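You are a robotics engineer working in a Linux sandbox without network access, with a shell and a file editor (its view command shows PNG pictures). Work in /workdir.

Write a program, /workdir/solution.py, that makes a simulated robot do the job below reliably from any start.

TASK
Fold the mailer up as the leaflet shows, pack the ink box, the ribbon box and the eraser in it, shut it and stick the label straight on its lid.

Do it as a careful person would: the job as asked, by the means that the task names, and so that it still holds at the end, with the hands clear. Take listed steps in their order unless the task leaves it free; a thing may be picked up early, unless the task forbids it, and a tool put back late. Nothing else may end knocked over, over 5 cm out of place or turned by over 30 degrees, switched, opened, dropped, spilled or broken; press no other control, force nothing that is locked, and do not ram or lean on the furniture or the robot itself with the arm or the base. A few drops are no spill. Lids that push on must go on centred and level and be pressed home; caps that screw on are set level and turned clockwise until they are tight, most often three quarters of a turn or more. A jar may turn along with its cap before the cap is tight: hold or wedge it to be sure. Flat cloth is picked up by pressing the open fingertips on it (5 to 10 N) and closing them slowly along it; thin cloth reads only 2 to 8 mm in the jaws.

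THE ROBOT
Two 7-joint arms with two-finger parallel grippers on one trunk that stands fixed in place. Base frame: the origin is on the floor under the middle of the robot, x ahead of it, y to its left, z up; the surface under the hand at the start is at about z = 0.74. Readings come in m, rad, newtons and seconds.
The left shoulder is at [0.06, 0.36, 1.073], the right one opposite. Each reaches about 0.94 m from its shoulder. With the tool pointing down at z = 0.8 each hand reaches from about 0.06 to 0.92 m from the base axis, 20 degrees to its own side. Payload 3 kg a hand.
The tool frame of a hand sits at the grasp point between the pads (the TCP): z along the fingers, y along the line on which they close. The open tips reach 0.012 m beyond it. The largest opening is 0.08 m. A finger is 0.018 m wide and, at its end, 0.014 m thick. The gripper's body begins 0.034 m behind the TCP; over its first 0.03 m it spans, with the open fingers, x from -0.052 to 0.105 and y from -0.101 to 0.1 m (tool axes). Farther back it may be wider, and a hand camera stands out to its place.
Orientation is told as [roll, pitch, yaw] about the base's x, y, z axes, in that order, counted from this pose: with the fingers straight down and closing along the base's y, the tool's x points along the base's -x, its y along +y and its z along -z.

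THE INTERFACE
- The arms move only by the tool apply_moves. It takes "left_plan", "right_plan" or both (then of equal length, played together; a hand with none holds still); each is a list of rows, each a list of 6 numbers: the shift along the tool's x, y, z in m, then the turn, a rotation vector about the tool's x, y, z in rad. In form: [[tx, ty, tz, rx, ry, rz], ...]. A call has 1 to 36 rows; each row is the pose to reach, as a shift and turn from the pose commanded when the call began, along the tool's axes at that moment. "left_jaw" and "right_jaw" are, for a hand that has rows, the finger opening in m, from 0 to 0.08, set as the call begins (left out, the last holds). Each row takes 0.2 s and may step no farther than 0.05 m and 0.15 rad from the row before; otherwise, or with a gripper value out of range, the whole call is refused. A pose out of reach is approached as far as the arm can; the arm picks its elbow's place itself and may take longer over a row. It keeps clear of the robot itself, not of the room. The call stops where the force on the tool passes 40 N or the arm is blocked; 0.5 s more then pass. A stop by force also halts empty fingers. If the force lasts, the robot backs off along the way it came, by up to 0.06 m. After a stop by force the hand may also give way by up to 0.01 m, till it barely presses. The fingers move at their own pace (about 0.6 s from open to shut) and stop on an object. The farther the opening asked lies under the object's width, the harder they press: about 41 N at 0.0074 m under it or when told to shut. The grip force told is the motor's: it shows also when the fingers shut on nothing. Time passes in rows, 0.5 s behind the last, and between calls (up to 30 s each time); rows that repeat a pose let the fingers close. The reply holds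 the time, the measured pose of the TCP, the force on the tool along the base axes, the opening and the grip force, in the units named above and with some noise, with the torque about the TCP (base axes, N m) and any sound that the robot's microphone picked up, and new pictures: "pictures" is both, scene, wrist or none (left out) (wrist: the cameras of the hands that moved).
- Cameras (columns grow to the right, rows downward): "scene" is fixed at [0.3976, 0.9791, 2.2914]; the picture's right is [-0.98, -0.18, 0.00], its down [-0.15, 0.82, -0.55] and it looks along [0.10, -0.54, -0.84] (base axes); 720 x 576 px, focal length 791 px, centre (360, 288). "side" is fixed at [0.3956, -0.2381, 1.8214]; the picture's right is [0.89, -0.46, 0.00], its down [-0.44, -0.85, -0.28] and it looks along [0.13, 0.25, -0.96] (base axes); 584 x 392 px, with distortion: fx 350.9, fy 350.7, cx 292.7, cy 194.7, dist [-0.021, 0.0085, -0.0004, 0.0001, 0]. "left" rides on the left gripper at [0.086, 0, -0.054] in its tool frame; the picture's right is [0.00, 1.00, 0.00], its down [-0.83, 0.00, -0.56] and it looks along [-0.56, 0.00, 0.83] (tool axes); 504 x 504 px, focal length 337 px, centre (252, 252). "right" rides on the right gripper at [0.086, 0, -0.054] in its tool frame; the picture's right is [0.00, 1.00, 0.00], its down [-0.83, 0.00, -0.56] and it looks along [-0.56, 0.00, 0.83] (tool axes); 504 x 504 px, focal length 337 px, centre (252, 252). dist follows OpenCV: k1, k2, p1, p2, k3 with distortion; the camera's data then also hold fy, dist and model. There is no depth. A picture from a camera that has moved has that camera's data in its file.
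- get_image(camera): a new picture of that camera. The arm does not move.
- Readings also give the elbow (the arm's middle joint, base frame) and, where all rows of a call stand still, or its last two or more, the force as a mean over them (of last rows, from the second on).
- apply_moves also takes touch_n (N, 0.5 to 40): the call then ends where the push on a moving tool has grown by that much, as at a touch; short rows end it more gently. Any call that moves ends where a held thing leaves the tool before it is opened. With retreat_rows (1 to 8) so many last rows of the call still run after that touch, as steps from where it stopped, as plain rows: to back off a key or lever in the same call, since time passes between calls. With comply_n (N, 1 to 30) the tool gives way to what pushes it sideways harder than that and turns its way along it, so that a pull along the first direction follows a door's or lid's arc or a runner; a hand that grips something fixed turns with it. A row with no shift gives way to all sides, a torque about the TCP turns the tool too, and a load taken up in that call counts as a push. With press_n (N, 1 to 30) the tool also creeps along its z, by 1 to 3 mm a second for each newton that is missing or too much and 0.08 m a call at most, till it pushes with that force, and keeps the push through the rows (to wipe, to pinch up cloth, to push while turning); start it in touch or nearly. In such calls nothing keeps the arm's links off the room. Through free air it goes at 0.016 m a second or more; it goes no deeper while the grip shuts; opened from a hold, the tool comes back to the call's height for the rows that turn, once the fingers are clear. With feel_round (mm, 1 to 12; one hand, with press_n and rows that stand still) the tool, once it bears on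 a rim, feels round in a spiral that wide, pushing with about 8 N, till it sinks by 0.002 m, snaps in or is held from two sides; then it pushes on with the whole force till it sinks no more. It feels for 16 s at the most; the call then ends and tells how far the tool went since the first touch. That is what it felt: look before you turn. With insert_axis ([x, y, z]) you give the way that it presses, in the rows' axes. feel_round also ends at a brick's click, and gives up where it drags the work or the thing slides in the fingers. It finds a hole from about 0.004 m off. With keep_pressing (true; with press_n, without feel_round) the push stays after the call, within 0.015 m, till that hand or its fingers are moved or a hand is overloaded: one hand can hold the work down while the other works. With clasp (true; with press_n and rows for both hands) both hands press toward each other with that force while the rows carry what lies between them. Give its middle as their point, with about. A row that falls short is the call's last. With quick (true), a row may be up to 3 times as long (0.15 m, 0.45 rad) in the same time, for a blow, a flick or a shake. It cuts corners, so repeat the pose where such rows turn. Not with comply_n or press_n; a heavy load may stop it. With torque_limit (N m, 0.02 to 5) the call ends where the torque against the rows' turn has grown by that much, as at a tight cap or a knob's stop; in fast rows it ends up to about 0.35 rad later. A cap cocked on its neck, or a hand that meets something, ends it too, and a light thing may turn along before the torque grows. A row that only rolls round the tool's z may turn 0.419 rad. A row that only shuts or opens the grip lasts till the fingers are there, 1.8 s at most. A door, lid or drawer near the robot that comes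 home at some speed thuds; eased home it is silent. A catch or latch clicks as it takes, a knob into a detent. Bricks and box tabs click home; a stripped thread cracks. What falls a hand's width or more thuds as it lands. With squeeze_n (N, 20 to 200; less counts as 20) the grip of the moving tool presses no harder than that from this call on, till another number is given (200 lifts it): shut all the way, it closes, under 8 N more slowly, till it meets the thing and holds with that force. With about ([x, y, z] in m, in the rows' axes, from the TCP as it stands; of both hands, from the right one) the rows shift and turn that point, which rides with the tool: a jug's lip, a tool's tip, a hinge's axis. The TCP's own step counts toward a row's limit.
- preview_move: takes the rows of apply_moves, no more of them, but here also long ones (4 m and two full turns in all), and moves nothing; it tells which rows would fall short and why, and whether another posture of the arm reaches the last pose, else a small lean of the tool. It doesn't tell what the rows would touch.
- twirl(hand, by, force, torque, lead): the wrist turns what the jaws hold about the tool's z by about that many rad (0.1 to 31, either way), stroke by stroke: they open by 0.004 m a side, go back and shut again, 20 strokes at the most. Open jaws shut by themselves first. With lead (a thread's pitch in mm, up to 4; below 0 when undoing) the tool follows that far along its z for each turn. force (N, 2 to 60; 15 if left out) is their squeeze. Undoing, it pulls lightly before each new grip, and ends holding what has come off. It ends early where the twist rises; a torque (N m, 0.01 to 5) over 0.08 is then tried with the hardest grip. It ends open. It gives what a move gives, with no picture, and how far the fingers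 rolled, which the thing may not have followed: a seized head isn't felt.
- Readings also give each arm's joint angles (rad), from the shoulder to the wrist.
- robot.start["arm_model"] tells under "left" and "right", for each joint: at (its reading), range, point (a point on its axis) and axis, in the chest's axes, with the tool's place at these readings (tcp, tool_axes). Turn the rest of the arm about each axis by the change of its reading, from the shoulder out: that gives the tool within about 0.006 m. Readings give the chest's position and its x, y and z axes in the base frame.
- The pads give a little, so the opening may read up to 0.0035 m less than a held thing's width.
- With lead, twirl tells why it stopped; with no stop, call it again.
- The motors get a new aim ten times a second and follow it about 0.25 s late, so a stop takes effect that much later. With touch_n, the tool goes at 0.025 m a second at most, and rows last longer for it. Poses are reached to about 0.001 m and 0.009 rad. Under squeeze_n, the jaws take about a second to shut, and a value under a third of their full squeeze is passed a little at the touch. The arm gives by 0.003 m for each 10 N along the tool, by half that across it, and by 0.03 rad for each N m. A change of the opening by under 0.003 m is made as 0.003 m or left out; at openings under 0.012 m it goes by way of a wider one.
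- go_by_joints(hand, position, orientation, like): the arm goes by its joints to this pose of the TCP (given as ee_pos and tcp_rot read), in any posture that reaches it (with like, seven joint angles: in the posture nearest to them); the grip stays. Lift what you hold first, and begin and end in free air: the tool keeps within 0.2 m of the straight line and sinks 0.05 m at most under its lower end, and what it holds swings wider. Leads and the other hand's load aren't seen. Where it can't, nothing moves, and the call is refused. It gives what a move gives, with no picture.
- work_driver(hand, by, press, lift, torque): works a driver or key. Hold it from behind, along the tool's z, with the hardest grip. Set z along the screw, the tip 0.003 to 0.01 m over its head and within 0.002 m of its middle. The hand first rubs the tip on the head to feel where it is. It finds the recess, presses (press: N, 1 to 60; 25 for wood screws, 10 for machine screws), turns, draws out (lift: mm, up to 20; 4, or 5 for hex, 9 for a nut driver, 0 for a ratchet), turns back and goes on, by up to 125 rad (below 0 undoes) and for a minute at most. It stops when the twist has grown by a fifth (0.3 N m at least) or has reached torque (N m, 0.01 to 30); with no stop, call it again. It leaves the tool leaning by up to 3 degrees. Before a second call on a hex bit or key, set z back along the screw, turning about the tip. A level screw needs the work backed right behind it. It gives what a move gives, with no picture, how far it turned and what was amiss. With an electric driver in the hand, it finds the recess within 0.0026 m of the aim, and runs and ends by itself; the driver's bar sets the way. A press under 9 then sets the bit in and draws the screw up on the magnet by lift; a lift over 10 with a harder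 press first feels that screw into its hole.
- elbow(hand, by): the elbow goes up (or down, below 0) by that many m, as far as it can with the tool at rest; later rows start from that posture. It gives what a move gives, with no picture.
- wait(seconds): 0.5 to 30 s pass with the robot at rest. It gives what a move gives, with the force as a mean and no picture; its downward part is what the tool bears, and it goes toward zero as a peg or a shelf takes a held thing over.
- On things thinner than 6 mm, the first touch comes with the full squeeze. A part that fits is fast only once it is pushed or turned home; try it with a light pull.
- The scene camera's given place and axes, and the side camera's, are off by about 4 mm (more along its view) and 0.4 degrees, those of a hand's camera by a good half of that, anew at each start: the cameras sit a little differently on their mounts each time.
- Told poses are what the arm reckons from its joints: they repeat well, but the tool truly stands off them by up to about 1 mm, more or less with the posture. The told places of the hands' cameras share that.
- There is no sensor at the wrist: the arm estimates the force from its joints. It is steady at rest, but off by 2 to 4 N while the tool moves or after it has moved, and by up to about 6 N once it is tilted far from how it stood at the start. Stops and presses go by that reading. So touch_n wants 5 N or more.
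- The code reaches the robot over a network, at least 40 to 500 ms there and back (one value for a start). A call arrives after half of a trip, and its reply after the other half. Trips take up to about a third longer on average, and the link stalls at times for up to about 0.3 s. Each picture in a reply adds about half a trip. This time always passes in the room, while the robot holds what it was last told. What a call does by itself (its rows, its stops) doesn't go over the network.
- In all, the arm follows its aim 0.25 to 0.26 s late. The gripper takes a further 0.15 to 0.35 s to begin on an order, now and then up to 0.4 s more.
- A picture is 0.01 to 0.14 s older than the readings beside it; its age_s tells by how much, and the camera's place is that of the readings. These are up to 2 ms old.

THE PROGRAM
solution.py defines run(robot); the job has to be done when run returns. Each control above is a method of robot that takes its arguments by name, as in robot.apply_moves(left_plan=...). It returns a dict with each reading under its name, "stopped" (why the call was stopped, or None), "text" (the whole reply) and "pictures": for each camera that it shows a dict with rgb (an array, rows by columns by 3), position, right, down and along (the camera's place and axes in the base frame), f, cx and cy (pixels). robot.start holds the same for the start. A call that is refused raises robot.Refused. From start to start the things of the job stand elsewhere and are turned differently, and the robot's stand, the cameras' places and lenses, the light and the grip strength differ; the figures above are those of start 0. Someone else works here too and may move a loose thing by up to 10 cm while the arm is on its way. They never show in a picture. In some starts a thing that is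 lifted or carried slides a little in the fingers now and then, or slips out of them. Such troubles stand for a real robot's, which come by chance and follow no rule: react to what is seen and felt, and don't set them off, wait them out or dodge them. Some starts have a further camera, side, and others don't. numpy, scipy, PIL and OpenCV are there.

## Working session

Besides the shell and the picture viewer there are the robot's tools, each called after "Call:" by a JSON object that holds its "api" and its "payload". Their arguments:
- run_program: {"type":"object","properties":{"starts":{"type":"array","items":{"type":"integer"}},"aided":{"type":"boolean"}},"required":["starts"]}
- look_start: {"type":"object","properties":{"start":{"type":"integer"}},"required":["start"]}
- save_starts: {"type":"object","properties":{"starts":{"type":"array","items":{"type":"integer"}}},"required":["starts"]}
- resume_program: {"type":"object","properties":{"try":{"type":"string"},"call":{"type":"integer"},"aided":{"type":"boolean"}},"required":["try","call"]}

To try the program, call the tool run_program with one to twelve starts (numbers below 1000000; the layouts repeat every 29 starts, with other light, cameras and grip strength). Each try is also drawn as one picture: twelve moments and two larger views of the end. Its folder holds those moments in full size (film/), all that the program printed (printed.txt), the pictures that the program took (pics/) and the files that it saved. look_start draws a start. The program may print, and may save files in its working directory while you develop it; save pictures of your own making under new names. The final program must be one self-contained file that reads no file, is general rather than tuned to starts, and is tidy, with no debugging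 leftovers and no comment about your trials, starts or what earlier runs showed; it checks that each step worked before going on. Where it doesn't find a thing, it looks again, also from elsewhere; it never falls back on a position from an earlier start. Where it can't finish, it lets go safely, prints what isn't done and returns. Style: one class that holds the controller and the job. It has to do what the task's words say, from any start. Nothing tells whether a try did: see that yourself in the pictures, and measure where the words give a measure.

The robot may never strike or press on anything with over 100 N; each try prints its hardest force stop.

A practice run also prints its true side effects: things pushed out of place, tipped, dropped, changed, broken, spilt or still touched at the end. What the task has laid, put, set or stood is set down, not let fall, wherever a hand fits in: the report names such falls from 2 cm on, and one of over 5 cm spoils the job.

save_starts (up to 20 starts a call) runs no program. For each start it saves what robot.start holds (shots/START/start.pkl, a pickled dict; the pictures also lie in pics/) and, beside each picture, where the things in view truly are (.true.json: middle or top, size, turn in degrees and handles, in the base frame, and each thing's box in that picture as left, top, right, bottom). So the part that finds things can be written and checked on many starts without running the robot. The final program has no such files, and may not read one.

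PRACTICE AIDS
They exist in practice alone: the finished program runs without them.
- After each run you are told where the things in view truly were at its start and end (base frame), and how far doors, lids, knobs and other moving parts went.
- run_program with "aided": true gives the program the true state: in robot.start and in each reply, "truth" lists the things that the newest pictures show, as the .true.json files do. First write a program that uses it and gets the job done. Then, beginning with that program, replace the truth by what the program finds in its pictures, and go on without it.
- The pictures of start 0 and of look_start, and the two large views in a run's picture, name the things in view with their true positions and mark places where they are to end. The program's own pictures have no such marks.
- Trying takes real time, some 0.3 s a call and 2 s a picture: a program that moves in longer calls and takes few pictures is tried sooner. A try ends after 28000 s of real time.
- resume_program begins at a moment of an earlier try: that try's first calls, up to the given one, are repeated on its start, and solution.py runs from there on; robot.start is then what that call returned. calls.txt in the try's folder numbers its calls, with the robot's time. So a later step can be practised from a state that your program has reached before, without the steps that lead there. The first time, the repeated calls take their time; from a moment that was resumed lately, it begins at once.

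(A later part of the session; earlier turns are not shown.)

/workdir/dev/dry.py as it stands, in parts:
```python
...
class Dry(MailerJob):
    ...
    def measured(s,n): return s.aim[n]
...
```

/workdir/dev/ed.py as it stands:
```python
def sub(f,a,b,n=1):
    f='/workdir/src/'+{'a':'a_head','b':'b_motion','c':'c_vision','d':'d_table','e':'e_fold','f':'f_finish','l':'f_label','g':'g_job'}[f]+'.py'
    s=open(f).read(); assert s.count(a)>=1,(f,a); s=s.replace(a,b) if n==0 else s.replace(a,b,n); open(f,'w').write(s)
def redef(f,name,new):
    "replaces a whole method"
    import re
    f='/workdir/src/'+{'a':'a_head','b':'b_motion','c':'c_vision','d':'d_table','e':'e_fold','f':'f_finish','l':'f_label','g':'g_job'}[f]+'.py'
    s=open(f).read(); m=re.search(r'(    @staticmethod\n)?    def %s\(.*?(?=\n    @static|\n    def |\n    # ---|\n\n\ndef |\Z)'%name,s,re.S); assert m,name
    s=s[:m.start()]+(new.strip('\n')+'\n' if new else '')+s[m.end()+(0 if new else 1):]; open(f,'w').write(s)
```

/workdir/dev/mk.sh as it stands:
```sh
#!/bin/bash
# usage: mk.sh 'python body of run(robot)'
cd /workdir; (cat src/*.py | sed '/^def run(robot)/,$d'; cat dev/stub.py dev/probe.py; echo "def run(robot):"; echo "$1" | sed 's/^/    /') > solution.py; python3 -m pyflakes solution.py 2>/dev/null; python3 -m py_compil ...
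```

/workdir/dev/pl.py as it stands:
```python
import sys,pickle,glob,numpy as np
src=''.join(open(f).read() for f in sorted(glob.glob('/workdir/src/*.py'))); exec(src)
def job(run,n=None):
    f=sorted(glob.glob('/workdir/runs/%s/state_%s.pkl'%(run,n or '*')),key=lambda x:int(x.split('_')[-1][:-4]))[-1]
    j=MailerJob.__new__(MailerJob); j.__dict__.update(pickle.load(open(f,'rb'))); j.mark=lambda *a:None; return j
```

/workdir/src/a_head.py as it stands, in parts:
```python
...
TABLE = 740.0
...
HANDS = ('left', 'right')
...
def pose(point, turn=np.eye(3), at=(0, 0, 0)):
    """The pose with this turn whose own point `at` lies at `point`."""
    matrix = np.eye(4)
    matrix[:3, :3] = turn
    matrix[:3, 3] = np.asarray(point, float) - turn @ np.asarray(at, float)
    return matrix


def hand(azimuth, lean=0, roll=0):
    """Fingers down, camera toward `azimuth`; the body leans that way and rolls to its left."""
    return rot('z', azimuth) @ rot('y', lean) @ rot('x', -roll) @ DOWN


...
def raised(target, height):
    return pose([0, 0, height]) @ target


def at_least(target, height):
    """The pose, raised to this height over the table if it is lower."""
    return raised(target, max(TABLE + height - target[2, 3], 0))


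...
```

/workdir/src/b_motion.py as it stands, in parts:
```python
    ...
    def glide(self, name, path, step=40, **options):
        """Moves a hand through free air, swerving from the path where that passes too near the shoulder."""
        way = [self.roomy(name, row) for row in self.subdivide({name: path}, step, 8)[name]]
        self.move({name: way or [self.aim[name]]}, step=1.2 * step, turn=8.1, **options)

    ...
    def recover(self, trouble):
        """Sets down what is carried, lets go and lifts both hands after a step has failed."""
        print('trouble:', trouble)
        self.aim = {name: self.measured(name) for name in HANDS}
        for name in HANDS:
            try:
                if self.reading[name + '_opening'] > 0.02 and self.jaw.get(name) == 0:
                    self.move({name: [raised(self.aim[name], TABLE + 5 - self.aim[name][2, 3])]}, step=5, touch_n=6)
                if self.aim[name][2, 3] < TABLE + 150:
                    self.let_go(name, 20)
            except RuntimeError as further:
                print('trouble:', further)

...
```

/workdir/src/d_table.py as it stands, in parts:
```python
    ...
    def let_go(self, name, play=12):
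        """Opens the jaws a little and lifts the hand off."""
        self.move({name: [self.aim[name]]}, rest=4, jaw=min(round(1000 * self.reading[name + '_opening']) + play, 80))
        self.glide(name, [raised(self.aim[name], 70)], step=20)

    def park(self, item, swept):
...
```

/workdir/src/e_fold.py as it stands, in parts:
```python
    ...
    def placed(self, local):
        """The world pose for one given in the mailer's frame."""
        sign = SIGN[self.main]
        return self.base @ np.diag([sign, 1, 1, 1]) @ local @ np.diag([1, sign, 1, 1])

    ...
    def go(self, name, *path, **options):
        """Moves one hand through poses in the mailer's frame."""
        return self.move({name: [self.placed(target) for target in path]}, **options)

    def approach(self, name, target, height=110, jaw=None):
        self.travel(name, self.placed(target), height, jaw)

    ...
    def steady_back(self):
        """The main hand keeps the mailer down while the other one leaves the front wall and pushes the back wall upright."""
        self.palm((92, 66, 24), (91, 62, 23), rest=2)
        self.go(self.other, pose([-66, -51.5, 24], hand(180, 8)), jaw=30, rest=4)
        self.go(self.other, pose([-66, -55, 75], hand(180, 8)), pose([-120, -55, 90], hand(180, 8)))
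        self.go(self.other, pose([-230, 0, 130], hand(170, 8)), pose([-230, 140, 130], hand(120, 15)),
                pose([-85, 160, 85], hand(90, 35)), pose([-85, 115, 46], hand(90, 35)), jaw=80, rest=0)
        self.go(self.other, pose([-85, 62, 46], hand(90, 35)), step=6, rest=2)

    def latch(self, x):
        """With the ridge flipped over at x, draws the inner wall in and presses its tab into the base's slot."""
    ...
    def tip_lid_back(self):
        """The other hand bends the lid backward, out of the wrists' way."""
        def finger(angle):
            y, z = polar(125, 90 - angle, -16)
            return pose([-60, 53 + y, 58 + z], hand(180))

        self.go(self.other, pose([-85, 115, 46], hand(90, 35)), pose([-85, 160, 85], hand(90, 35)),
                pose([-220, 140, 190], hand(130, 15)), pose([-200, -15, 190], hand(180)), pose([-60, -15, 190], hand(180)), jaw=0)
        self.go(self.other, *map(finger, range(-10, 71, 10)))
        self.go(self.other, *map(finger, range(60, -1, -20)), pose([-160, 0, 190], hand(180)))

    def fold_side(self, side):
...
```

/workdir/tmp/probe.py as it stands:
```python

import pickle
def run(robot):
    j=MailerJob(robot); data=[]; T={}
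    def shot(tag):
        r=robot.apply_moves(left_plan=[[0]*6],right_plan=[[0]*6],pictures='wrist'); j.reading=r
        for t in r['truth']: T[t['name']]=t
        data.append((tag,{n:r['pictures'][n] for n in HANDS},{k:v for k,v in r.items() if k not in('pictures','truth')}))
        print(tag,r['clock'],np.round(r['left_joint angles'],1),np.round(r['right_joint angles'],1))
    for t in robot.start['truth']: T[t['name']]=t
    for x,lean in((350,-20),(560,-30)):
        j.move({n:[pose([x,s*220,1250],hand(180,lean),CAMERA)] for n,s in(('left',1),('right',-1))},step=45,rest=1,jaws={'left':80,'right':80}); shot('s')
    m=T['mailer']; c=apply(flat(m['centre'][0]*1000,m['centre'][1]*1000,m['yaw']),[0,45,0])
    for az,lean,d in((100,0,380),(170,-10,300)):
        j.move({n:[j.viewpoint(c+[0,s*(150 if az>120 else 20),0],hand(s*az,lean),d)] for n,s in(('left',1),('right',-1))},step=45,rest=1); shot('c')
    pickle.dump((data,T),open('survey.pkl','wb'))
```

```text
truly, at the start (base frame, m): mailer middle [0.463, -0.05, 0.741], turned -19.0 degrees; ink box middle [0.431, 0.293, 0.749], turned -175.0 degrees; mailer inside top [0.465, -0.046, 0.743], turned -19.0 degrees; ribbon box middle [0.598, 0.248, 0.748], turned -90.0 degrees; eraser middle [0.61, -0.281, 0.748], turned -3.0 degrees; label middle [0.481, -0.416, 0.799], turned -74.0 degrees; mailer tuck flap middle [0.538, 0.171, 0.741], turned to -0.0 degrees (shut 90.0, open 0.0); mailer lid middle [0.514, 0.1, 0.741], turned to -0.0 degrees (shut 90.0, open 0.0); mailer right lid wing middle [0.612, 0.068, 0.741], turned to 0.0 degrees (shut 90.0, open 0.0); mailer left lid wing middle [0.417, 0.133, 0.741], turned to 0.0 degrees (shut 90.0, open 0.0); label feeder middle [0.517, -0.406, 0.775], turned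 -74.0 degrees; mailer back wall middle [0.489, 0.026, 0.741], turned to -0.0 degrees (shut 90.0, open 0.0); mailer right back ear middle [0.595, -0.012, 0.741], turned to 0.0 degrees (shut 90.0, open 0.0); mailer right front ear middle [0.545, -0.16, 0.741], turned to -0.0 degrees (shut 90.0, open 0.0); mailer left back ear middle [0.382, 0.06, 0.741], turned to 0.0 degrees (shut 90.0, open 0.0); mailer front wall middle [0.438, -0.126, 0.741], turned to 0.0 degrees (shut 90.0, open 0.0)
truly, at the end (base frame, m): mailer middle [0.471, 0.037, 0.741], turned -84.0 degrees; ink box middle [0.469, 0.078, 0.752], turned -174.0 degrees; mailer inside top [0.475, 0.037, 0.743], turned -84.0 degrees; ribbon box middle [0.475, -0.007, 0.751], turned 6.0 degrees; label middle [0.474, 0.018, 0.798], turned -84.0 degrees; label feeder middle [0.517, -0.406, 0.775], turned -74.0 degrees; mailer left wall top middle [0.462, 0.126, 0.799], turned to 89.8 degrees (shut 90.0, open 0.0); mailer left outer wall middle [0.461, 0.13, 0.77], turned to 89.5 degrees (shut 90.0, open 0.0); mailer left back ear middle [0.49, 0.129, 0.768], turned to 89.4 degrees (shut 90.0, open 0.0); mailer left inner wall middle [0.462, 0.123, 0.771], turned to 89.4 degrees (shut 90.0, open 0.0); mailer left lid wing middle [0.464, 0.114, 0.776], turned to 103.2 degrees (shut 90.0, open 0.0); mailer left front ear middle [0.432, 0.123, 0.769], turned to 89.4 degrees (shut 90.0, open 0.0); mailer right wall top middle [0.48, -0.053, 0.799], turned to 87.2 degrees (shut 90.0, open 0.0); mailer right outer wall middle [0.48, -0.056, 0.77], turned to 89.5 degrees (shut 90.0, open 0.0); mailer right inner wall middle [0.48, -0.049, 0.771], turned to 92.0 degrees (shut 90.0, open 0.0); mailer right lid wing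 middle [0.48, -0.044, 0.775], turned to 90.8 degrees (shut 90.0, open 0.0)
truly, parts that move: mailer tuck flap turns from 90 (shut) to 0 (open) degrees: -0 at the start, -2.6 to 113.1 on the way, 88 at the end; mailer lid turns from 90 (shut) to 0 (open) degrees: -0 at the start, -58.3 to 91.5 on the way, 91.5 at the end; mailer right lid wing turns from 90 (shut) to 0 (open) degrees: 0 at the start, -0.2 to 172 on the way, 90.8 at the end; mailer left lid wing turns from 90 (shut) to 0 (open) degrees: 0 at the start, 0 to 172 on the way, 103.2 at the end; mailer back wall turns from 90 (shut) to 0 (open) degrees: -0 at the start, -0 to 91.2 on the way, 91.2 at the end; mailer right back ear turns from 90 (shut) to 0 (open) degrees: 0 at the start, 0 to 144.9 on the way, 89.4 at the end; mailer right front ear turns from 90 (shut) to 0 (open) degrees: -0 at the start, -32.7 to 143.5 on the way, 89.4 at the end; mailer left back ear turns from 90 (shut) to 0 (open) degrees: 0 at the start, 0 to 145.4 on the way, 89.4 at the end
done

start 52: the program ran to its end; ended at 1258 s after 595 calls; force stops 2, the hardest at 40 N; side effects: none; picture: runs/117_start52/film.png
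truly, at the start (base frame, m): mailer middle [0.483, 0.024, 0.741], turned -17.0 degrees; ink box middle [0.526, 0.379, 0.749], turned -5.0 degrees; mailer inside top [0.484, 0.028, 0.743], turned -17.0 degrees; ribbon box middle [0.393, 0.361, 0.748], turned 154.0 degrees; eraser middle [0.435, -0.188, 0.748], turned 58.0 degrees; label middle [0.545, -0.194, 0.799], turned -108.0 degrees; mailer tuck flap middle [0.55, 0.247, 0.741], turned to -0.0 degrees (shut 90.0, open 0.0); label feeder middle [0.581, -0.205, 0.775], turned -108.0 degrees; mailer lid middle [0.529, 0.176, 0.741], turned to -0.0 degrees (shut 90.0, open 0.0); mailer right lid wing middle [0.627, 0.146, 0.741], turned to 0.0 degrees (shut 90.0, open 0.0); mailer left lid wing middle [0.43, 0.206, 0.741], turned to 0.0 degrees (shut 90.0, open 0.0); mailer right front ear middle [0.568, -0.084, 0.741], turned to -0.0 degrees (shut 90.0, open 0.0); mailer back wall middle [0.506, 0.101, 0.741], turned to -0.0 degrees (shut 90.0, open 0.0); mailer right inner wall middle [0.66, -0.03, 0.741], turned to -0.0 degrees (shut 90.0, open 0.0); mailer right wall top middle [0.63, -0.021, 0.741], turned to -0.0 degrees (shut 90.0, open 0.0); mailer right back ear middle [0.613, 0.067, 0.741], turned to 0.0 degrees (shut 90.0, open 0.0)
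truly, at the end (base frame, m): mailer middle [0.472, 0.169, 0.741], turned -86.0 degrees; ink box middle [0.472, 0.211, 0.752], turned 5.0 degrees; mailer inside top [0.476, 0.17, 0.743], turned -86.0 degrees; ribbon box middle [0.477, 0.128, 0.751], turned -175.0 degrees; eraser middle [0.478, 0.168, 0.751], turned 5.0 degrees; label middle [0.473, 0.148, 0.798], turned -86.0 degrees; label feeder middle [0.581, -0.205, 0.775], turned -108.0 degrees; mailer left wall top middle [0.465, 0.259, 0.799], turned to 88.2 degrees (shut 90.0, open 0.0); mailer left outer wall middle [0.465, 0.262, 0.77], turned to 89.5 degrees (shut 90.0, open 0.0); mailer left back ear middle [0.493, 0.261, 0.768], turned to 89.4 degrees (shut 90.0, open 0.0); mailer left inner wall middle [0.465, 0.255, 0.771], turned to 91.1 degrees (shut 90.0, open 0.0); mailer left front ear middle [0.436, 0.257, 0.769], turned to 89.4 degrees (shut 90.0, open 0.0); mailer left lid wing middle [0.467, 0.246, 0.776], turned to 103.2 degrees (shut 90.0, open 0.0)
truly, parts that move: mailer tuck flap turns from 90 (shut) to 0 (open) degrees: -0 at the start, -2.5 to 112.9 on the way, 88 at the end; mailer lid turns from 90 (shut) to 0 (open) degrees: -0 at the start, -57.8 to 91.5 on the way, 91.5 at the end; mailer right lid wing turns from 90 (shut) to 0 (open) degrees: 0 at the start, -0.7 to 172 on the way, 91.2 at the end; mailer left lid wing turns from 90 (shut) to 0 (open) degrees: 0 at the start, -0.3 to 172 on the way, 103.2 at the end; mailer right front ear turns from 90 (shut) to 0 (open) degrees: -0 at the start, -35.3 to 144.6 on the way, 89.4 at the end; mailer back wall turns from 90 (shut) to 0 (open) degrees: -0 at the start, -0 to 91.3 on the way, 91.2 at the end; mailer right inner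 wall turns from 90 (shut) to 0 (open) degrees: -0 at the start, -0.1 to 154.5 on the way, 92.6 at the end; mailer right wall top turns from 90 (shut) to 0 (open) degrees: -0 at the start, -1.5 to 89.6 on the way, 86.6 at the end
done

start 54: the program ran to its end; ended at 1289 s after 623 calls; force stops 0; side effects: none; picture: runs/117_start54/film.png
truly, at the start (base frame, m): mailer middle [0.55, -0.055, 0.741], turned 163.0 degrees; ink box middle [0.445, 0.159, 0.749], turned -66.0 degrees; mailer inside top [0.549, -0.059, 0.743], turned 163.0 degrees; ribbon box middle [0.535, 0.203, 0.748], turned 79.0 degrees; eraser middle [0.4, -0.314, 0.748], turned 125.0 degrees; label middle [0.593, -0.371, 0.799], turned -55.0 degrees; mailer front wall middle [0.574, 0.021, 0.741], turned to 0.0 degrees (shut 90.0, open 0.0); mailer left front ear middle [0.681, -0.013, 0.741], turned to -0.0 degrees (shut 90.0, open 0.0); label feeder middle [0.623, -0.349, 0.775], turned -55.0 degrees; mailer right front ear middle [0.466, 0.054, 0.741], turned to -0.0 degrees (shut 90.0, open 0.0); leaflet middle [0.914, 0.041, 0.873], turned -98.0 degrees; mailer left outer wall middle [0.667, -0.091, 0.741], turned to -0.0 degrees (shut 90.0, open 0.0); mailer tuck flap middle [0.481, -0.277, 0.741], turned to -0.0 degrees (shut 90.0, open 0.0); mailer left lid wing middle [0.601, -0.237, 0.741], turned to 0.0 degrees (shut 90.0, open 0.0); mailer left wall top middle [0.697, -0.101, 0.741], turned to -0.0 degrees (shut 90.0, open 0.0); mailer right outer wall middle [0.434, -0.018, 0.741], turned to -0.0 degrees (shut 90.0, open 0.0)
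truly, at the end (base frame, m): mailer middle [0.491, 0.038, 0.741], turned -89.0 degrees; ink box middle [0.495, 0.079, 0.752], turned 1.0 degrees; mailer inside top [0.495, 0.038, 0.743], turned -89.0 degrees; ribbon box middle [0.494, -0.005, 0.751], turned -179.0 degrees; eraser middle [0.499, 0.035, 0.751], turned -179.0 degrees; label middle [0.491, 0.018, 0.798], turned -89.0 degrees; label feeder middle [0.623, -0.349, 0.775], turned -55.0 degrees; mailer left wall top middle [0.49, 0.128, 0.799], turned to 87.1 degrees (shut 90.0, open 0.0); mailer left outer wall middle [0.49, 0.131, 0.77], turned to 89.5 degrees (shut 90.0, open 0.0); mailer left front ear middle [0.46, 0.127, 0.769], turned to 89.4 degrees (shut 90.0, open 0.0); mailer left inner wall middle [0.49, 0.124, 0.771], turned to 92.2 degrees (shut 90.0, open 0.0); mailer left back ear middle [0.518, 0.128, 0.768], turned to 89.4 degrees (shut 90.0, open 0.0); mailer left lid wing middle [0.491, 0.115, 0.776], turned to 103.2 degrees (shut 90.0, open 0.0); mailer right wall top middle [0.493, -0.052, 0.799], turned to 87.3 degrees (shut 90.0, open 0.0); mailer right outer wall middle [0.493, -0.056, 0.77], turned to 89.5 degrees (shut 90.0, open 0.0); mailer right front ear middle [0.463, -0.053, 0.769], turned to 89.4 degrees (shut 90.0, open 0.0)
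truly, parts that move: mailer front wall turns from 90 (shut) to 0 (open) degrees: 0 at the start, -0.3 to 150.9 on the way, 89.3 at the end; mailer left front ear turns from 90 (shut) to 0 (open) degrees: -0 at the start, -34.2 to 143 on the way, 89.4 at the end; mailer right front ear turns from 90 (shut) to 0 (open) degrees: -0 at the start, -34.2 to 144.9 on the way, 89.4 at the end; mailer left outer wall turns from 90 (shut) to 0 (open) degrees: -0 at the start, -0 to 90.4 on the way, 89.5 at the end; mailer tuck flap turns from 90 (shut) to 0 (open) degrees: -0 at the start, -2.6 to 111.9 on the way, 88 at the end; mailer left lid wing turns from 90 (shut) to 0 (open) degrees: 0 at the start, 0 to 172 on the way, 103.2 at the end; mailer left wall top turns from 90 (shut) to 0 (open) degrees: -0 at the start, -1.6 to 89.6 on the way, 87.1 at the end; mailer right outer wall turns from 90 (shut) to 0 (open) degrees: -0 at the start, -0.5 to 90.5 on the way, 89.5 at the end
done

start 57: the program ran to its end; ended at 1182 s after 580 calls; force stops 0; side effects: none; picture: runs/117_start57/film.png
truly, at the start (base frame, m): mailer middle [0.46, 0.002, 0.741], turned -123.0 degrees; ink box middle [0.401, 0.281, 0.749], turned -74.0 degrees; mailer inside top [0.463, 0.0, 0.743], turned -123.0 degrees; ribbon box middle [0.541, 0.272, 0.748], turned 31.0 degrees; eraser middle [0.403, -0.277, 0.748], turned 147.0 degrees; label middle [0.573, -0.256, 0.799], turned -122.0 degrees; label feeder middle [0.605, -0.276, 0.775], turned -122.0 degrees; mailer right lid wing middle [0.536, -0.171, 0.741], turned to 0.0 degrees (shut 90.0, open 0.0); mailer left inner wall middle [0.561, 0.157, 0.741], turned to -0.0 degrees (shut 90.0, open 0.0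); mailer left wall top middle [0.544, 0.131, 0.741], turned to -0.0 degrees (shut 90.0, open 0.0); mailer left outer wall middle [0.527, 0.104, 0.741], turned to -0.0 degrees (shut 90.0, open 0.0); mailer tuck flap middle [0.655, -0.126, 0.741], turned to -0.0 degrees (shut 90.0, open 0.0); mailer left back ear middle [0.587, 0.053, 0.741], turned to 0.0 degrees (shut 90.0, open 0.0); mailer right back ear middle [0.464, -0.135, 0.741], turned to 0.0 degrees (shut 90.0, open 0.0); mailer lid middle [0.592, -0.085, 0.741], turned to -0.0 degrees (shut 90.0, open 0.0); mailer left front ear middle [0.456, 0.14, 0.741], turned to -0.0 degrees (shut 90.0, open 0.0)
truly, at the end (base frame, m): mailer middle [0.497, 0.09, 0.741], turned -81.0 degrees; ink box middle [0.494, 0.123, 0.752], turned 9.0 degrees; mailer inside top [0.501, 0.09, 0.743], turned -81.0 degrees; ribbon box middle [0.505, 0.048, 0.751], turned 8.0 degrees; eraser middle [0.504, 0.084, 0.751], turned -172.0 degrees; label middle [0.501, 0.068, 0.798], turned -81.0 degrees; label feeder middle [0.605, -0.276, 0.775], turned -122.0 degrees; mailer left wall top middle [0.483, 0.179, 0.799], turned to 87.9 degrees (shut 90.0, open 0.0); mailer left outer wall middle [0.482, 0.182, 0.77], turned to 89.5 degrees (shut 90.0, open 0.0); mailer left back ear middle [0.511, 0.183, 0.768], turned to 89.4 degrees (shut 90.0, open 0.0); mailer left inner wall middle [0.483, 0.175, 0.771], turned to 91.4 degrees (shut 90.0, open 0.0); mailer left front ear middle [0.454, 0.174, 0.769], turned to 89.4 degrees (shut 90.0, open 0.0); mailer left lid wing middle [0.486, 0.166, 0.776], turned to 103.3 degrees (shut 90.0, open 0.0)
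truly, parts that move: mailer right lid wing turns from 90 (shut) to 0 (open) degrees: 0 at the start, -0.6 to 172 on the way, 91.3 at the end; mailer left inner wall turns from 90 (shut) to 0 (open) degrees: -0 at the start, -0 to 154.5 on the way, 91.4 at the end; mailer left wall top turns from 90 (shut) to 0 (open) degrees: -0 at the start, -0.5 to 90 on the way, 87.9 at the end; mailer left outer wall turns from 90 (shut) to 0 (open) degrees: -0 at the start, -0 to 90.4 on the way, 89.5 at the end; mailer tuck flap turns from 90 (shut) to 0 (open) degrees: -0 at the start, -2.6 to 113.4 on the way, 88 at the end; mailer left back ear turns from 90 (shut) to 0 (open) degrees: 0 at the start, -0.1 to 145.7 on the way, 89.4 at the end; mailer right back ear turns from 90 (shut) to 0 (open) degrees: 0 at the start, 0 to 149.6 on the way, 89.4 at the end; mailer lid turns from 90 (shut) to 0 (open) degrees: -0 at the start, -57.8 to 91.5 on the way, 91.5 at the end
trouble: the eraser was not caught
trouble: the eraser was not caught
done

start 58: the program ran to its end; ended at 1096 s after 526 calls; force stops 0; side effects: none; picture: runs/117_start58/film.png
truly, at the start (base frame, m): mailer middle [0.45, -0.005, 0.741], turned -80.0 degrees; ink box middle [0.532, 0.395, 0.749], turned -47.0 degrees; mailer inside top [0.454, -0.004, 0.743], turned -80.0 degrees; ribbon box middle [0.711, 0.155, 0.748], turned -104.0 degrees; eraser middle [0.529, -0.412, 0.748], turned 136.0 degrees; label middle [0.637, -0.274, 0.799], turned -115.0 degrees; mailer right inner wall middle [0.481, -0.187, 0.741], turned to -0.0 degrees (shut 90.0, open 0.0); mailer right wall top middle [0.476, -0.157, 0.741], turned to -0.0 degrees (shut 90.0, open 0.0);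 label feeder middle [0.671, -0.29, 0.775], turned -115.0 degrees; mailer right outer wall middle [0.471, -0.125, 0.741], turned to -0.0 degrees (shut 90.0, open 0.0); mailer right back ear middle [0.546, -0.103, 0.741], turned to 0.0 degrees (shut 90.0, open 0.0); mailer right front ear middle [0.391, -0.129, 0.741], turned to -0.0 degrees (shut 90.0, open 0.0); mailer right lid wing middle [0.624, -0.08, 0.741], turned to 0.0 degrees (shut 90.0, open 0.0); mailer left lid wing middle [0.59, 0.123, 0.741], turned to 0.0 degrees (shut 90.0, open 0.0); mailer left back ear middle [0.509, 0.119, 0.741], turned to 0.0 degrees (shut 90.0, open 0.0); mailer lid middle [0.607, 0.021, 0.741], turned to -0.0 degrees (shut 90.0, open 0.0)
truly, at the end (base frame, m): mailer middle [0.502, 0.069, 0.741], turned -87.0 degrees; ink box middle [0.502, 0.11, 0.752], turned 3.0 degrees; mailer inside top [0.506, 0.069, 0.743], turned -87.0 degrees; ribbon box middle [0.506, 0.026, 0.751], turned 2.0 degrees; eraser middle [0.511, 0.067, 0.751], turned -177.0 degrees; label middle [0.502, 0.05, 0.798], turned -87.0 degrees; label feeder middle [0.671, -0.29, 0.775], turned -115.0 degrees; mailer left wall top middle [0.497, 0.159, 0.799], turned to 87.4 degrees (shut 90.0, open 0.0); mailer left outer wall middle [0.497, 0.162, 0.77], turned to 89.5 degrees (shut 90.0, open 0.0); mailer left front ear middle [0.468, 0.158, 0.769], turned to 89.4 degrees (shut 90.0, open 0.0); mailer left inner wall middle [0.498, 0.155, 0.771], turned to 91.9 degrees (shut 90.0, open 0.0); mailer left back ear middle [0.526, 0.16, 0.768], turned to 89.4 degrees (shut 90.0, open 0.0); mailer left lid wing middle [0.499, 0.146, 0.776], turned to 103.3 degrees (shut 90.0, open 0.0); mailer right wall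 top middle [0.506, -0.021, 0.799], turned to 87.7 degrees (shut 90.0, open 0.0)
truly, parts that move: mailer right inner wall turns from 90 (shut) to 0 (open) degrees: -0 at the start, -0.1 to 154.5 on the way, 91.6 at the end; mailer right wall top turns from 90 (shut) to 0 (open) degrees: -0 at the start, -0.6 to 90.6 on the way, 87.7 at the end; mailer right outer wall turns from 90 (shut) to 0 (open) degrees: -0 at the start, -0 to 90.5 on the way, 89.5 at the end; mailer right back ear turns from 90 (shut) to 0 (open) degrees: 0 at the start, 0 to 143.4 on the way, 89.4 at the end; mailer right front ear turns from 90 (shut) to 0 (open) degrees: -0 at the start, -32 to 146.9 on the way, 89.4 at the end; mailer right lid wing turns from 90 (shut) to 0 (open) degrees: 0 at the start, -0.9 to 172 on the way, 92.1 at the end; mailer left lid wing turns from 90 (shut) to 0 (open) degrees: 0 at the start, -0.1 to 172 on the way, 103.3 at the end; mailer left back ear turns from 90 (shut) to 0 (open) degrees: 0 at the start, 0 to 147.9 on the way, 89.4 at the end
done

start 59: the program ran to its end; ended at 1173 s after 551 calls; force stops 0; side effects: none; picture: runs/117_start59/film.png
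truly, at the start (base frame, m): mailer middle [0.391, -0.034, 0.741], turned -96.0 degrees; ink box middle [0.596, 0.282, 0.749], turned -81.0 degrees; mailer inside top [0.395, -0.034, 0.743], turned -96.0 degrees; ribbon box middle [0.394, 0.29, 0.748], turned 144.0 degrees; eraser middle [0.387, -0.313, 0.748], turned 104.0 degrees; label middle [0.531, -0.258, 0.799], turned -121.0 degrees; mailer left lid wing middle [0.56, 0.052, 0.741], turned to 0.0 degrees (shut 90.0, open 0.0); mailer left back ear middle [0.481, 0.07, 0.741], turned to 0.0 degrees (shut 90.0, open 0.0); leaflet middle [0.834, 0.062, 0.873], turned -69.0 degrees; mailer left inner wall middle [0.411, 0.15, 0.741], turned to -0.0 degrees (shut 90.0, open 0.0); mailer left wall top middle [0.407, 0.119, 0.741], turned to -0.0 degrees (shut 90.0, open 0.0); label feeder middle [0.564, -0.277, 0.775], turned -121.0 degrees; mailer left outer wall middle [0.404, 0.088, 0.741], turned to -0.0 degrees (shut 90.0, open 0.0); mailer right back ear middle [0.457, -0.154, 0.741], turned to 0.0 degrees (shut 90.0, open 0.0); mailer right inner wall middle [0.372, -0.218, 0.741], turned to -0.0 degrees (shut 90.0, open 0.0); mailer lid middle [0.549, -0.05, 0.741], turned to -0.0 degrees (shut 90.0, open 0.0)
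truly, at the end (base frame, m): mailer middle [0.394, 0.075, 0.741], turned -85.0 degrees; ink box middle [0.4, 0.117, 0.752], turned 5.0 degrees; mailer inside top [0.398, 0.075, 0.743], turned -85.0 degrees; ribbon box middle [0.4, 0.034, 0.751], turned -175.0 degrees; eraser middle [0.4, 0.075, 0.751], turned 5.0 degrees; label middle [0.394, 0.055, 0.798], turned -86.0 degrees; label feeder middle [0.564, -0.277, 0.775], turned -121.0 degrees; mailer left wall top middle [0.386, 0.165, 0.799], turned to 88.1 degrees (shut 90.0, open 0.0); mailer left back ear middle [0.414, 0.167, 0.768], turned to 89.4 degrees (shut 90.0, open 0.0); mailer left outer wall middle [0.386, 0.168, 0.77], turned to 89.5 degrees (shut 90.0, open 0.0); mailer left inner wall middle [0.386, 0.161, 0.771], turned to 91.2 degrees (shut 90.0, open 0.0); mailer left lid wing middle [0.388, 0.152, 0.776], turned to 103.2 degrees (shut 90.0, open 0.0); mailer left front ear middle [0.357, 0.162, 0.769], turned to 89.4 degrees (shut 90.0, open 0.0)
truly, parts that move: mailer left lid wing turns from 90 (shut) to 0 (open) degrees: 0 at the start, -0.4 to 172 on the way, 103.2 at the end; mailer left back ear turns from 90 (shut) to 0 (open) degrees: 0 at the start, 0 to 146.7 on the way, 89.4 at the end; mailer left inner wall turns from 90 (shut) to 0 (open) degrees: -0 at the start, -0 to 154.5 on the way, 91.2 at the end; mailer left wall top turns from 90 (shut) to 0 (open) degrees: -0 at the start, -0.4 to 90.4 on the way, 88.1 at the end; mailer left outer wall turns from 90 (shut) to 0 (open) degrees: -0 at the start, -0 to 90.5 on the way, 89.5 at the end; mailer right back ear turns from 90 (shut) to 0 (open) degrees: 0 at the start, 0 to 147.1 on the way, 89.4 at the end; mailer right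 inner wall turns from 90 (shut) to 0 (open) degrees: -0 at the start, -0.1 to 154.5 on the way, 92.2 at the end; mailer lid turns from 90 (shut) to 0 (open) degrees: -0 at the start, -58.1 to 91.5 on the way, 91.5 at the end
done
```

```bash
cd /workdir; grep -n "pinch_front" runs/117_start34/log.txt | head -2 | cut -c1-60; awk -F'[][]' '$2>=253 && $2<=290' runs/117_start34/log.txt | cut -c1-330 | sed 's/ back=[0-9]*//; s/ front=[0-9]*//; s/ L[a-z]*=[-0-9]*//g'
```

```text
239:[238] 486s fold_side.pinch_front L(-66.2,-55.2,62.7) F(-
240:[239] 489s fold_side.pinch_front L(-66.1,-55.1,24.3) F(1
[253] 522s fold_side.fold_inner R(181.7,-0.9,80.1) F(-0,1,-2) o3.0 q0.1,-0.1,0.4 M(-1,2,2 y0 t0) Rbe=77 Rfe=76 Ri=81 Ro=1 Rr=1
[254] 525s fold_side.lift_outer R(159.8,-15.8,21.7) F(-3,-0,0) o40.0 q0.2,0.1,0.5 M(-1,2,2 y0 t0) Rbe=77 Rfe=76 Ri=81 Ro=1 Rr=1
[255] 526s fold_side.lift_outer R(156.3,-16.2,22.0) F(-5,-0,-0) o2.6 q0.2,0.1,0.5 M(-1,2,2 y0 t0) Rbe=77 Rfe=76 Ri=87 Ro=1 Rr=2
[256] 531s fold_side.lift_outer R(104.1,-16.2,82.2) F(-1,-2,-2) o2.6 q0.2,-0.1,0.9 M(-0,3,2 y0 t0) Rbe=81 Rfe=88 Ri=30 Ro=75 Rr=-1
[257] 532s fold_side.lift_outer R(103.1,-16.0,80.6) F(-2,-1,-1) o19.6 q0.2,-0.1,0.9 M(-0,2,2 y0 t0) Rbe=77 Rfe=86 Ri=77 Ro=48 Rr=1
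[258] 534s fold_side.lift_outer R(114.8,-15.5,83.7) F(-1,1,-1) o79.5 q0.2,0.1,0.7 M(-0,2,2 y0 t0) Rbe=77 Rfe=83 Ri=78 Ro=34 Rr=1
[259] 536s fold_side.push_outer R(118.1,-15.9,45.6) F(-1,1,1) o79.5 q0.7,1.3,0.3 M(-0,2,2 y0 t0) Rbe=77 Rfe=83 Ri=78 Ro=34 Rr=1
[260] 540s fold_side.push_outer R(62.8,-15.3,73.1) F(1,3,-3) o79.9 q0.7,1.2,0.3 M(-0,2,2 y0 t0) Rbe=90 Rfe=90 Ri=78 Ro=90 Rr=2
[261] 542s fold_side.push_outer R(67.0,-16.0,71.2) F(-1,2,-2) o69.9 q0.7,1.2,0.3 M(-1,2,2 y0 t0) Rbe=90 Rfe=90 Ri=78 Ro=90 Rr=2
[262] 544s fold_side.push_outer R(69.8,-15.6,69.1) F(-1,2,-1) o63.3 q0.7,1.2,0.3 M(-1,2,2 y0 t0) Rbe=90 Rfe=90 Ri=78 Ro=90 Rr=2
[263] 545s fold_side.push_outer R(72.7,-15.3,66.6) F(-2,2,-1) o56.2 q0.7,1.2,0.3 M(-1,2,2 y0 t0) Rbe=90 Rfe=90 Ri=78 Ro=90 Rr=1
[264] 546s fold_side.push_outer R(75.2,-15.4,64.9) F(-2,2,-1) o50.3 q0.7,1.2,0.3 M(-1,2,2 y0 t0) Rbe=90 Rfe=90 Ri=78 Ro=90 Rr=1
[265] 550s fold_side.push_outer R(73.7,-16.0,30.0) F(0,3,2) o45.5 q0.5,1.0,0.1 M(-1,2,2 y0 t0) Rbe=90 Rfe=90 Ri=121 Ro=90 Rr=5
[266] 553s steady_back.palm R(73.4,-18.8,24.6) F(1,2,14) o45.9 q0.5,1.0,0.1 M(-2,2,1 y0 t0) Rbe=90 Rfe=90 Ri=124 Ro=90 Rr=8
[267] 554s fold_side.steady_back L(-65.8,-51.5,24.7) F(0,-1,-1) o29.6 q0.3,-0.5,-0.1 M(-2,2,1 y0 t0) Rbe=90 Rfe=90 Ri=123 Ro=90 Rr=8
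[268] 557s fold_side.steady_back L(-66.3,-55.4,70.1) F(1,1,-1) o29.6 q2.2,0.6,0.1 M(-2,2,1 y0 t0) Rbe=90 Rfe=90 Ri=123 Ro=90 Rr=9 | left hand out of reach, approached as far as the arm can: row 2 (row 2: joint 4 at its end (1 is at the shoulder); short by 0.005 m and 0.0 rad)
[269] 559s recover.let_go L(-66.2,-55.5,70.2) F(1,1,-1) o49.6 q2.2,0.5,0.1 M(-3,2,1 y0 t0) Rbe=90 Rfe=90 Ri=123 Ro=90 Rr=9
[270] 561s let_go.glide L(-65.7,-31.3,140.1) F(1,-2,-2) o49.6 q2.5,-0.2,0.4 M(-3,2,1 y0 t0) Rbe=90 Rfe=90 Ri=123 Ro=90 Rr=9
[271] 564s recover.let_go R(72.8,-19.3,26.6) F(-2,1,1) o65.9 q0.5,1.0,0.1 M(-3,2,1 y0 t0) Rbe=87 Rfe=89 Ri=115 Ro=86 Rr=4
[272] 566s let_go.glide R(73.1,-20.3,89.1) F(-1,1,-1) o65.9 q0.4,0.9,0.3 M(-24,-22,39 y-7 t46) Rbe=77 Rfe=82 Ri=78 Ro=57 Rr=2 MOVED mailer [-24.  21.  38.] -7
[273] 568s travel.glide L(-205.2,41.1,247.2) F(0,-2,-1) o79.5 q2.3,-0.6,1.0 M(-29,-25,41 y-7 t49) lid=14 Rbe=77 Rfe=80 Ri=78 Ro=54 Rr=2
[274] 570s travel.glide L(-233.1,156.4,341.6) F(1,-1,0) o79.5 q2.2,-0.4,1.2 M(-32,-26,42 y-8 t51) lid=14 Rbe=77 Rfe=79 Ri=78 Ro=53 Rr=2
[275] 574s travel.straighten L(-233.3,157.1,339.7) F(1,1,-1) o79.5 q0.0,0.0,1.1 M(-35,-27,43 y-9 t53) lid=14 Rbe=77 Rfe=79 Ri=78 Ro=52 Rr=2
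[276] 576s travel.glide L(-206.5,40.2,246.6) F(0,-1,0) o79.5 q0.0,0.0,0.9 M(-36,-28,43 y-9 t54) lid=14 Rbe=77 Rfe=79 Ri=78 Ro=52 Rr=2
[277] 578s travel.glide L(-144.7,39.9,246.0) F(-0,-1,0) o79.5 q0.1,0.1,0.9 M(-36,-28,44 y-10 t55) lid=14 Rbe=77 Rfe=79 Ri=78 Ro=52 Rr=2
[278] 582s travel.glide R(143.0,41.9,239.6) F(-2,-0,-2) o79.5 q0.3,0.0,0.9 M(-38,-31,46 y-13 t59) Rfe=78 Ri=78 Ro=51 Rr=2
[279] 583s travel.glide R(143.0,41.9,239.5) F(-2,-1,-2) o79.5 q0.3,0.0,0.9 M(-38,-31,46 y-13 t59) Rfe=78 Ri=78 Ro=51 Rr=2
[280] 584s watch.look L(-145.0,39.9,246.0) F(1,-0,-1) o79.5 q0.1,0.1,0.9 R(143.0,41.9,239.5) F(-2,-1,-2) o79.5 q0.3,0.0,0.9 M(-38,-31,46 y-13 t59) Rfe=78 Ri=78 Ro=51 Rr=2
[281] 585s travel.glide L(-145.0,40.3,245.9) F(2,-0,-0) o79.5 q0.1,0.1,0.9 M(-24,-23,46 y-15 t59) Rfe=78 Ri=78 Ro=51 Rr=2
[282] 586s travel.glide R(144.4,39.7,246.3) F(-1,-0,-1) o79.5 q0.3,-0.0,0.9 M(-24,-23,46 y-15 t59) Rfe=78 Ri=78 Ro=51 Rr=2
[283] 587s watch.look L(-144.7,40.5,245.9) F(1,-0,0) o79.5 q0.1,0.1,0.9 R(144.4,39.7,246.3) F(-1,-0,-1) o79.5 q0.3,-0.0,0.9 M(-24,-23,46 y-15 t59) Rfe=78 Ri=78 Ro=51 Rr=2
[284] 589s travel.glide R(144.4,39.7,246.5) F(-2,0,-2) o79.5 q0.3,-0.0,0.9 M(-21,-26,46 y-14 t59) Rfe=78 Ri=78 Ro=51 Rr=2
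[285] 590s travel.glide L(-144.2,39.2,246.2) F(1,-2,1) o79.5 q0.1,0.1,0.9 M(-21,-26,46 y-14 t59) Rfe=78 Ri=78 Ro=51 Rr=2
[286] 591s watch.look L(-144.1,39.2,246.2) F(1,-2,1) o79.5 q0.1,0.1,0.9 R(144.5,39.7,246.5) F(-2,1,-2) o79.5 q0.3,-0.0,0.9 M(-21,-26,46 y-14 t59) Rfe=78 Ri=78 Ro=51 Rr=2
[287] 592s travel.glide L(-144.7,40.5,246.2) F(1,-2,1) o79.5 q0.1,0.1,0.9 M(-18,-23,46 y-11 t59) Rfe=78 Ri=78 Ro=51 Rr=2
[288] 594s travel.glide R(144.5,40.4,245.7) F(-1,1,-1) o79.5 q0.3,0.0,0.9 M(-18,-23,46 y-11 t59) Rfe=78 Ri=78 Ro=51 Rr=2
[289] 594s watch.look L(-144.8,40.6,246.2) F(1,-2,1) o79.5 q0.1,0.1,0.9 R(144.5,40.5,245.6) F(-1,1,-1) o79.5 q0.3,0.0,0.9 M(-18,-23,46 y-11 t59) Rfe=78 Ri=78 Ro=51 Rr=2
[290] 596s travel.glide L(-144.3,40.0,246.4) F(1,-2,-0) o79.5 q0.1,0.0,0.9 M(-12,-19,46 y-6 t59) Rfe=78 Ri=78 Ro=51 Rr=2
```

```bash
cd /workdir/dev; grep -n "let_go" ../src/*.py | cut -c1-120; cat > /tmp/e.py <<'E'
from ed import *
sub('e','''        self.go(self.other, pose([-66, -51.5, 24], hand(180, 8)), jaw=30, rest=4)
        self.go(self.other, pose([-66, -55, 75], hand(180, 8)), pose([-120, -55, 90], hand(180, 8)))
        self.go(self.other, pose([-230, 0, 130], hand(170, 8)), pose([-230, 140, 130], hand(120, 15)),
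                pose([-85, 160, 85], hand(90, 35)), pose([-85, 115, 46], hand(90, 35)), jaw=80, rest=0)
        self.go(self.other, pose([-85, 62, 46], hand(90, 35)), step=6, rest=2)
''','''        self.go(self.other, pose([-66, -51.5, 24], hand(180, 8)), jaw=30, rest=4)
        self.go(self.other, pose([-66, -50, 40], hand(180)), pose([-66, -47, 63], hand(180)))
        self.fly(self.other, pose([-66, -47, 75], hand(180)), pose([-120, -50, 90], hand(180)), pose([-230, 0, 130], hand(170, 8)),
                 pose([-230, 140, 130], hand(120, 15)), pose([-85, 160, 85], hand(90, 35)), pose([-85, 115, 46], hand(90, 35)),
                 jaw=80, rest=0)
        self.go(self.other, pose([-85, 62, 46], hand(90, 35)), step=6, rest=2)
''')
sub('e','''        self.go(self.other, pose([-85, 115, 46], hand(90, 35)), pose([-85, 160, 85], hand(90, 35)),
                pose([-220, 140, 190], hand(130, 15)), pose([-200, -15, 190], hand(180)), pose([-60, -15, 190], hand(180)), jaw=0)
''','''        self.fly(self.other, pose([-85, 115, 46], hand(90, 35)), pose([-85, 160, 85], hand(90, 35)),
                 pose([-220, 140, 190], hand(130, 15)), pose([-200, -15, 190], hand(180)), pose([-60, -15, 190], hand(180)), jaw=0)
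''')
sub('e','''        self.go(self.other, *map(finger, range(60, -1, -20)), pose([-160, 0, 190], hand(180)))
''','''        self.fly(self.other, *map(finger, range(60, -1, -20)), pose([-160, 0, 190], hand(180)))
''')
sub('e','''    def approach(self, name, target, height=110, jaw=None):
''','''    def fly(self, name, *path, **options):
        """The same through free air, where the hand may swerve."""
        self.glide(name, [self.placed(target) for target in path], step=30, **options)

    def approach(self, name, target, height=110, jaw=None):
''')
sub('d','''        """Opens the jaws a little and lifts the hand off."""
''','''        """Opens the jaws a little, draws the fingers out along their length and lifts the hand."""
''')
sub('d','''        self.glide(name, [raised(self.aim[name], 70)], step=20)
''','''        clear = self.aim[name] @ pose([0, 0, -50])
        self.glide(name, [clear, at_least(clear, self.aim[name][2, 3] - TABLE + 70)], step=20)
''')
sub('b','''        """Sets down what is carried, lets go and lifts both hands after a step has failed."""
        print('trouble:', trouble)
        self.aim = {name: self.measured(name) for name in HANDS}
        for name in HANDS:
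''','''        """Sets down what is carried, lets go and lifts both hands after a step has failed; one that holds the work down goes last."""
        print('trouble:', trouble)
        self.aim = {name: self.measured(name) for name in HANDS}
        for name in sorted(HANDS, key=lambda name: self.reading[name + '_wrist_force'][2]):
''')
E
PYTHONPATH=. python3 /tmp/e.py; cat dry.py; ls ../runs/117_start34/state_*
```

```text
../src/b_motion.py:164:                    self.let_go(name, 20)
../src/d_table.py:281:    def let_go(self, name, play=12):
../src/d_table.py:309:        self.let_go(name)
../src/e_fold.py:361:            self.let_go(self.other, 40)
../src/f_finish.py:87:        self.let_go(name, 8)
# offline dry run: least wrist room per step and hand for given work places
from pl import *
import traceback,collections
class Dry(MailerJob):
    def __init__(s,x,y,yaw=-90):
        s.base=flat(x,y,yaw); s.aim={n:pose([480,-380*SIGN[n],1040],hand(180)) for n in HANDS}; s.jaw={}; s.angle=dict.fromkeys(HINGES,0.); s.lead('right')
        s.reading={'text':'click',**{n+'_opening':0.004 for n in HANDS},**{n+'_wrist_force':[0,0,0] for n in HANDS}}; s.rec=collections.OrderedDict(); s.items={}; s.creased=set()
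    def mark(s,*a): pass
    def measured(s,n): return s.aim[n]
    def holds(s,*a): return True
    def look(s,*a): return []
    def overlap(s,*a): return 0
    def note(s,n,P,tag=''):
        fr=[f.name for f in traceback.extract_stack() if f.filename=='<string>' and f.name not in('go','move','nudge','approach','travel','glide','settle','feel','hold_down','<module>','lift','bite','palm','let_go')]
        k=(fr[-1] if fr else '?')+tag+' '+n[0].upper(); s.rec[k]=min(s.rec.get(k,999),min(s.wrist_room(n,p) for p in P))
    def move(s,paths,step=30,turn=7,**k):
        for n,P in s.subdivide(paths,step,turn).items():
            if P: s.note(n,P); s.aim[n]=P[-1]
        return False
    def travel(s,n,t,*a,**k): s.note(n,[t]); s.aim[n]=t
    def feel(s,n,d,f,first,**k): s.nudge(n,first*np.array(d)); return np.array([0,0,f])
    def all(s):
        s.fold_front(); s.angle['front']=66; s.fold_back(); s.angle['back']=60; s.crease_front(); s.angle['front']=85
        for n in HANDS: s.fold_ears(n)
        b=s.base
        for n in('right','left'): s.fold_side(n); s.base=b
        s.fold_lid_flaps(); s.shut(); return s.rec
if __name__=='__main__':
    P=[(355,80),(376,150),(365,30),(372,0),(415,170),(365,-40),(400,100),(440,135)]
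    R=[Dry(*p).all() for p in P]; print(' '*20,*['%8s'%('%d,%d'%p) for p in P])
    for k in dict.fromkeys(k for r in R for k in r):
        if min(r.get(k,999) for r in R)<12: print('%-20s'%k,*['%8.0f'%r.get(k,999) for r in R])
../runs/117_start34/state_10.pkl
../runs/117_start34/state_123.pkl
../runs/117_start34/state_164.pkl
../runs/117_start34/state_187.pkl
../runs/117_start34/state_211.pkl
../runs/117_start34/state_233.pkl
../runs/117_start34/state_280.pkl
../runs/117_start34/state_283.pkl
../runs/117_start34/state_286.pkl
../runs/117_start34/state_289.pkl
../runs/117_start34/state_292.pkl
../runs/117_start34/state_295.pkl
../runs/117_start34/state_43.pkl
../runs/117_start34/state_66.pkl
```

```bash
cd /workdir/dev; python3 dry.py; ./mk.sh 'dev(robot,ALL[3:],resume=("117_start34",233))'
```

```text
                       355,80  376,150   365,30    372,0  415,170  365,-40  400,100  440,135
fold_front R               31      103       -6      -26      138      -60       71      122
fold_back L                22      -11       67       95       10      125       39       49
crease_front L             40        9       85      113       32      141       59       71
fold_ears L                 3      -16       38       58       13       73       29       49
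fold_side R                55      118       34       25      159        3      102      156
pinch_front L              24        0       65       89       27      113       47       64
fold_inner R               45      106       27       20      148       -0       93      146
steady_back L              28       11       65       89       38      113       52       71
fly L                       8        8       15       33       15       42       22       48
fold_side L               -18       -5        7       25       35       39       22       59
fold_inner L              -19       -4        3       20       36       32       22       60
fold_lid_flaps R           61      129       30       15      169      -14      105      158
fold_tuck R                63      131       34       19      171      -10      108      161
```

Call:
{"api": "resume_program", "payload": {"try": "117_start34", "call": 233, "aided": true}}

```text
start 34: the program ran to its end; ended at 1121 s after 312 calls; force stops 0; side effects: none; picture: runs/118_start34/film.png
truly, at the start (base frame, m): mailer middle [0.343, 0.099, 0.741], turned -89.0 degrees; ink box middle [0.6, 0.305, 0.749], turned 147.0 degrees; mailer inside top [0.347, 0.099, 0.743], turned -89.0 degrees; ribbon box middle [0.447, 0.388, 0.748], turned -24.0 degrees; eraser middle [0.38, -0.286, 0.748], turned -8.0 degrees; label middle [0.559, -0.169, 0.799], turned -73.0 degrees; label feeder middle [0.595, -0.158, 0.775], turned -73.0 degrees; leaflet middle [0.782, 0.029, 0.873], turned -88.0 degrees; mailer left lid wing middle [0.501, 0.204, 0.741], turned to 0.0 degrees (shut 90.0, open 0.0); mailer left back ear middle [0.42, 0.213, 0.741], turned to 0.0 degrees (shut 90.0, open 0.0);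 mailer left inner wall middle [0.341, 0.284, 0.741], turned to -0.0 degrees (shut 90.0, open 0.0); mailer left wall top middle [0.341, 0.253, 0.741], turned to -0.0 degrees (shut 90.0, open 0.0); mailer right lid wing middle [0.503, -0.001, 0.741], turned to 0.0 degrees (shut 90.0, open 0.0); mailer left outer wall middle [0.342, 0.221, 0.741], turned to -0.0 degrees (shut 90.0, open 0.0); mailer tuck flap middle [0.576, 0.102, 0.741], turned to -0.0 degrees (shut 90.0, open 0.0); mailer lid middle [0.501, 0.101, 0.741], turned to -0.0 degrees (shut 90.0, open 0.0)
truly, at the end (base frame, m): mailer middle [0.385, 0.165, 0.741], turned -86.0 degrees; ink box middle [0.387, 0.205, 0.752], turned -176.0 degrees; mailer inside top [0.389, 0.165, 0.743], turned -86.0 degrees; ribbon box middle [0.39, 0.122, 0.751], turned 4.0 degrees; eraser middle [0.392, 0.163, 0.751], turned 4.0 degrees; label middle [0.388, 0.146, 0.798], turned -86.0 degrees; mailer lid middle [0.386, 0.165, 0.796], turned to 91.5 degrees (shut 90.0, open 0.0); mailer right wall top middle [0.391, 0.075, 0.799], turned to 86.7 degrees (shut 90.0, open 0.0); mailer right lid wing middle [0.392, 0.084, 0.775], turned to 91.2 degrees (shut 90.0, open 0.0); mailer left wall top middle [0.38, 0.255, 0.799], turned to 87.8 degrees (shut 90.0, open 0.0); mailer back wall middle [0.436, 0.168, 0.77], turned to 91.2 degrees (shut 90.0, open 0.0); mailer front wall middle [0.334, 0.162, 0.77], turned to 89.3 degrees (shut 90.0, open 0.0); mailer tuck flap middle [0.337, 0.162, 0.769], turned to 88.0 degrees (shut 90.0, open 0.0); mailer right inner wall middle [0.391, 0.079, 0.771], turned to 92.5 degrees (shut 90.0, open 0.0); mailer right outer wall middle [0.391, 0.071, 0.77], turned to 89.5 degrees (shut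 90.0, open 0.0); mailer right front ear middle [0.362, 0.073, 0.769], turned to 89.4 degrees (shut 90.0, open 0.0)
truly, parts that move: mailer left lid wing turns from 90 (shut) to 0 (open) degrees: 0 at the start, 0 to 172 on the way, 103.3 at the end; mailer left back ear turns from 90 (shut) to 0 (open) degrees: 0 at the start, -0.8 to 147.8 on the way, 89.4 at the end; mailer left inner wall turns from 90 (shut) to 0 (open) degrees: -0 at the start, -0 to 154.5 on the way, 91.5 at the end; mailer left wall top turns from 90 (shut) to 0 (open) degrees: -0 at the start, -1.6 to 90.1 on the way, 87.8 at the end; mailer right lid wing turns from 90 (shut) to 0 (open) degrees: 0 at the start, 0 to 172 on the way, 91.2 at the end; mailer left outer wall turns from 90 (shut) to 0 (open) degrees: -0 at the start, -0.1 to 90.5 on the way, 89.5 at the end; mailer tuck flap turns from 90 (shut) to 0 (open) degrees: -0 at the start, -2.5 to 113.5 on the way, 88 at the end; mailer lid turns from 90 (shut) to 0 (open) degrees: -0 at the start, -57.5 to 91.5 on the way, 91.5 at the end
```

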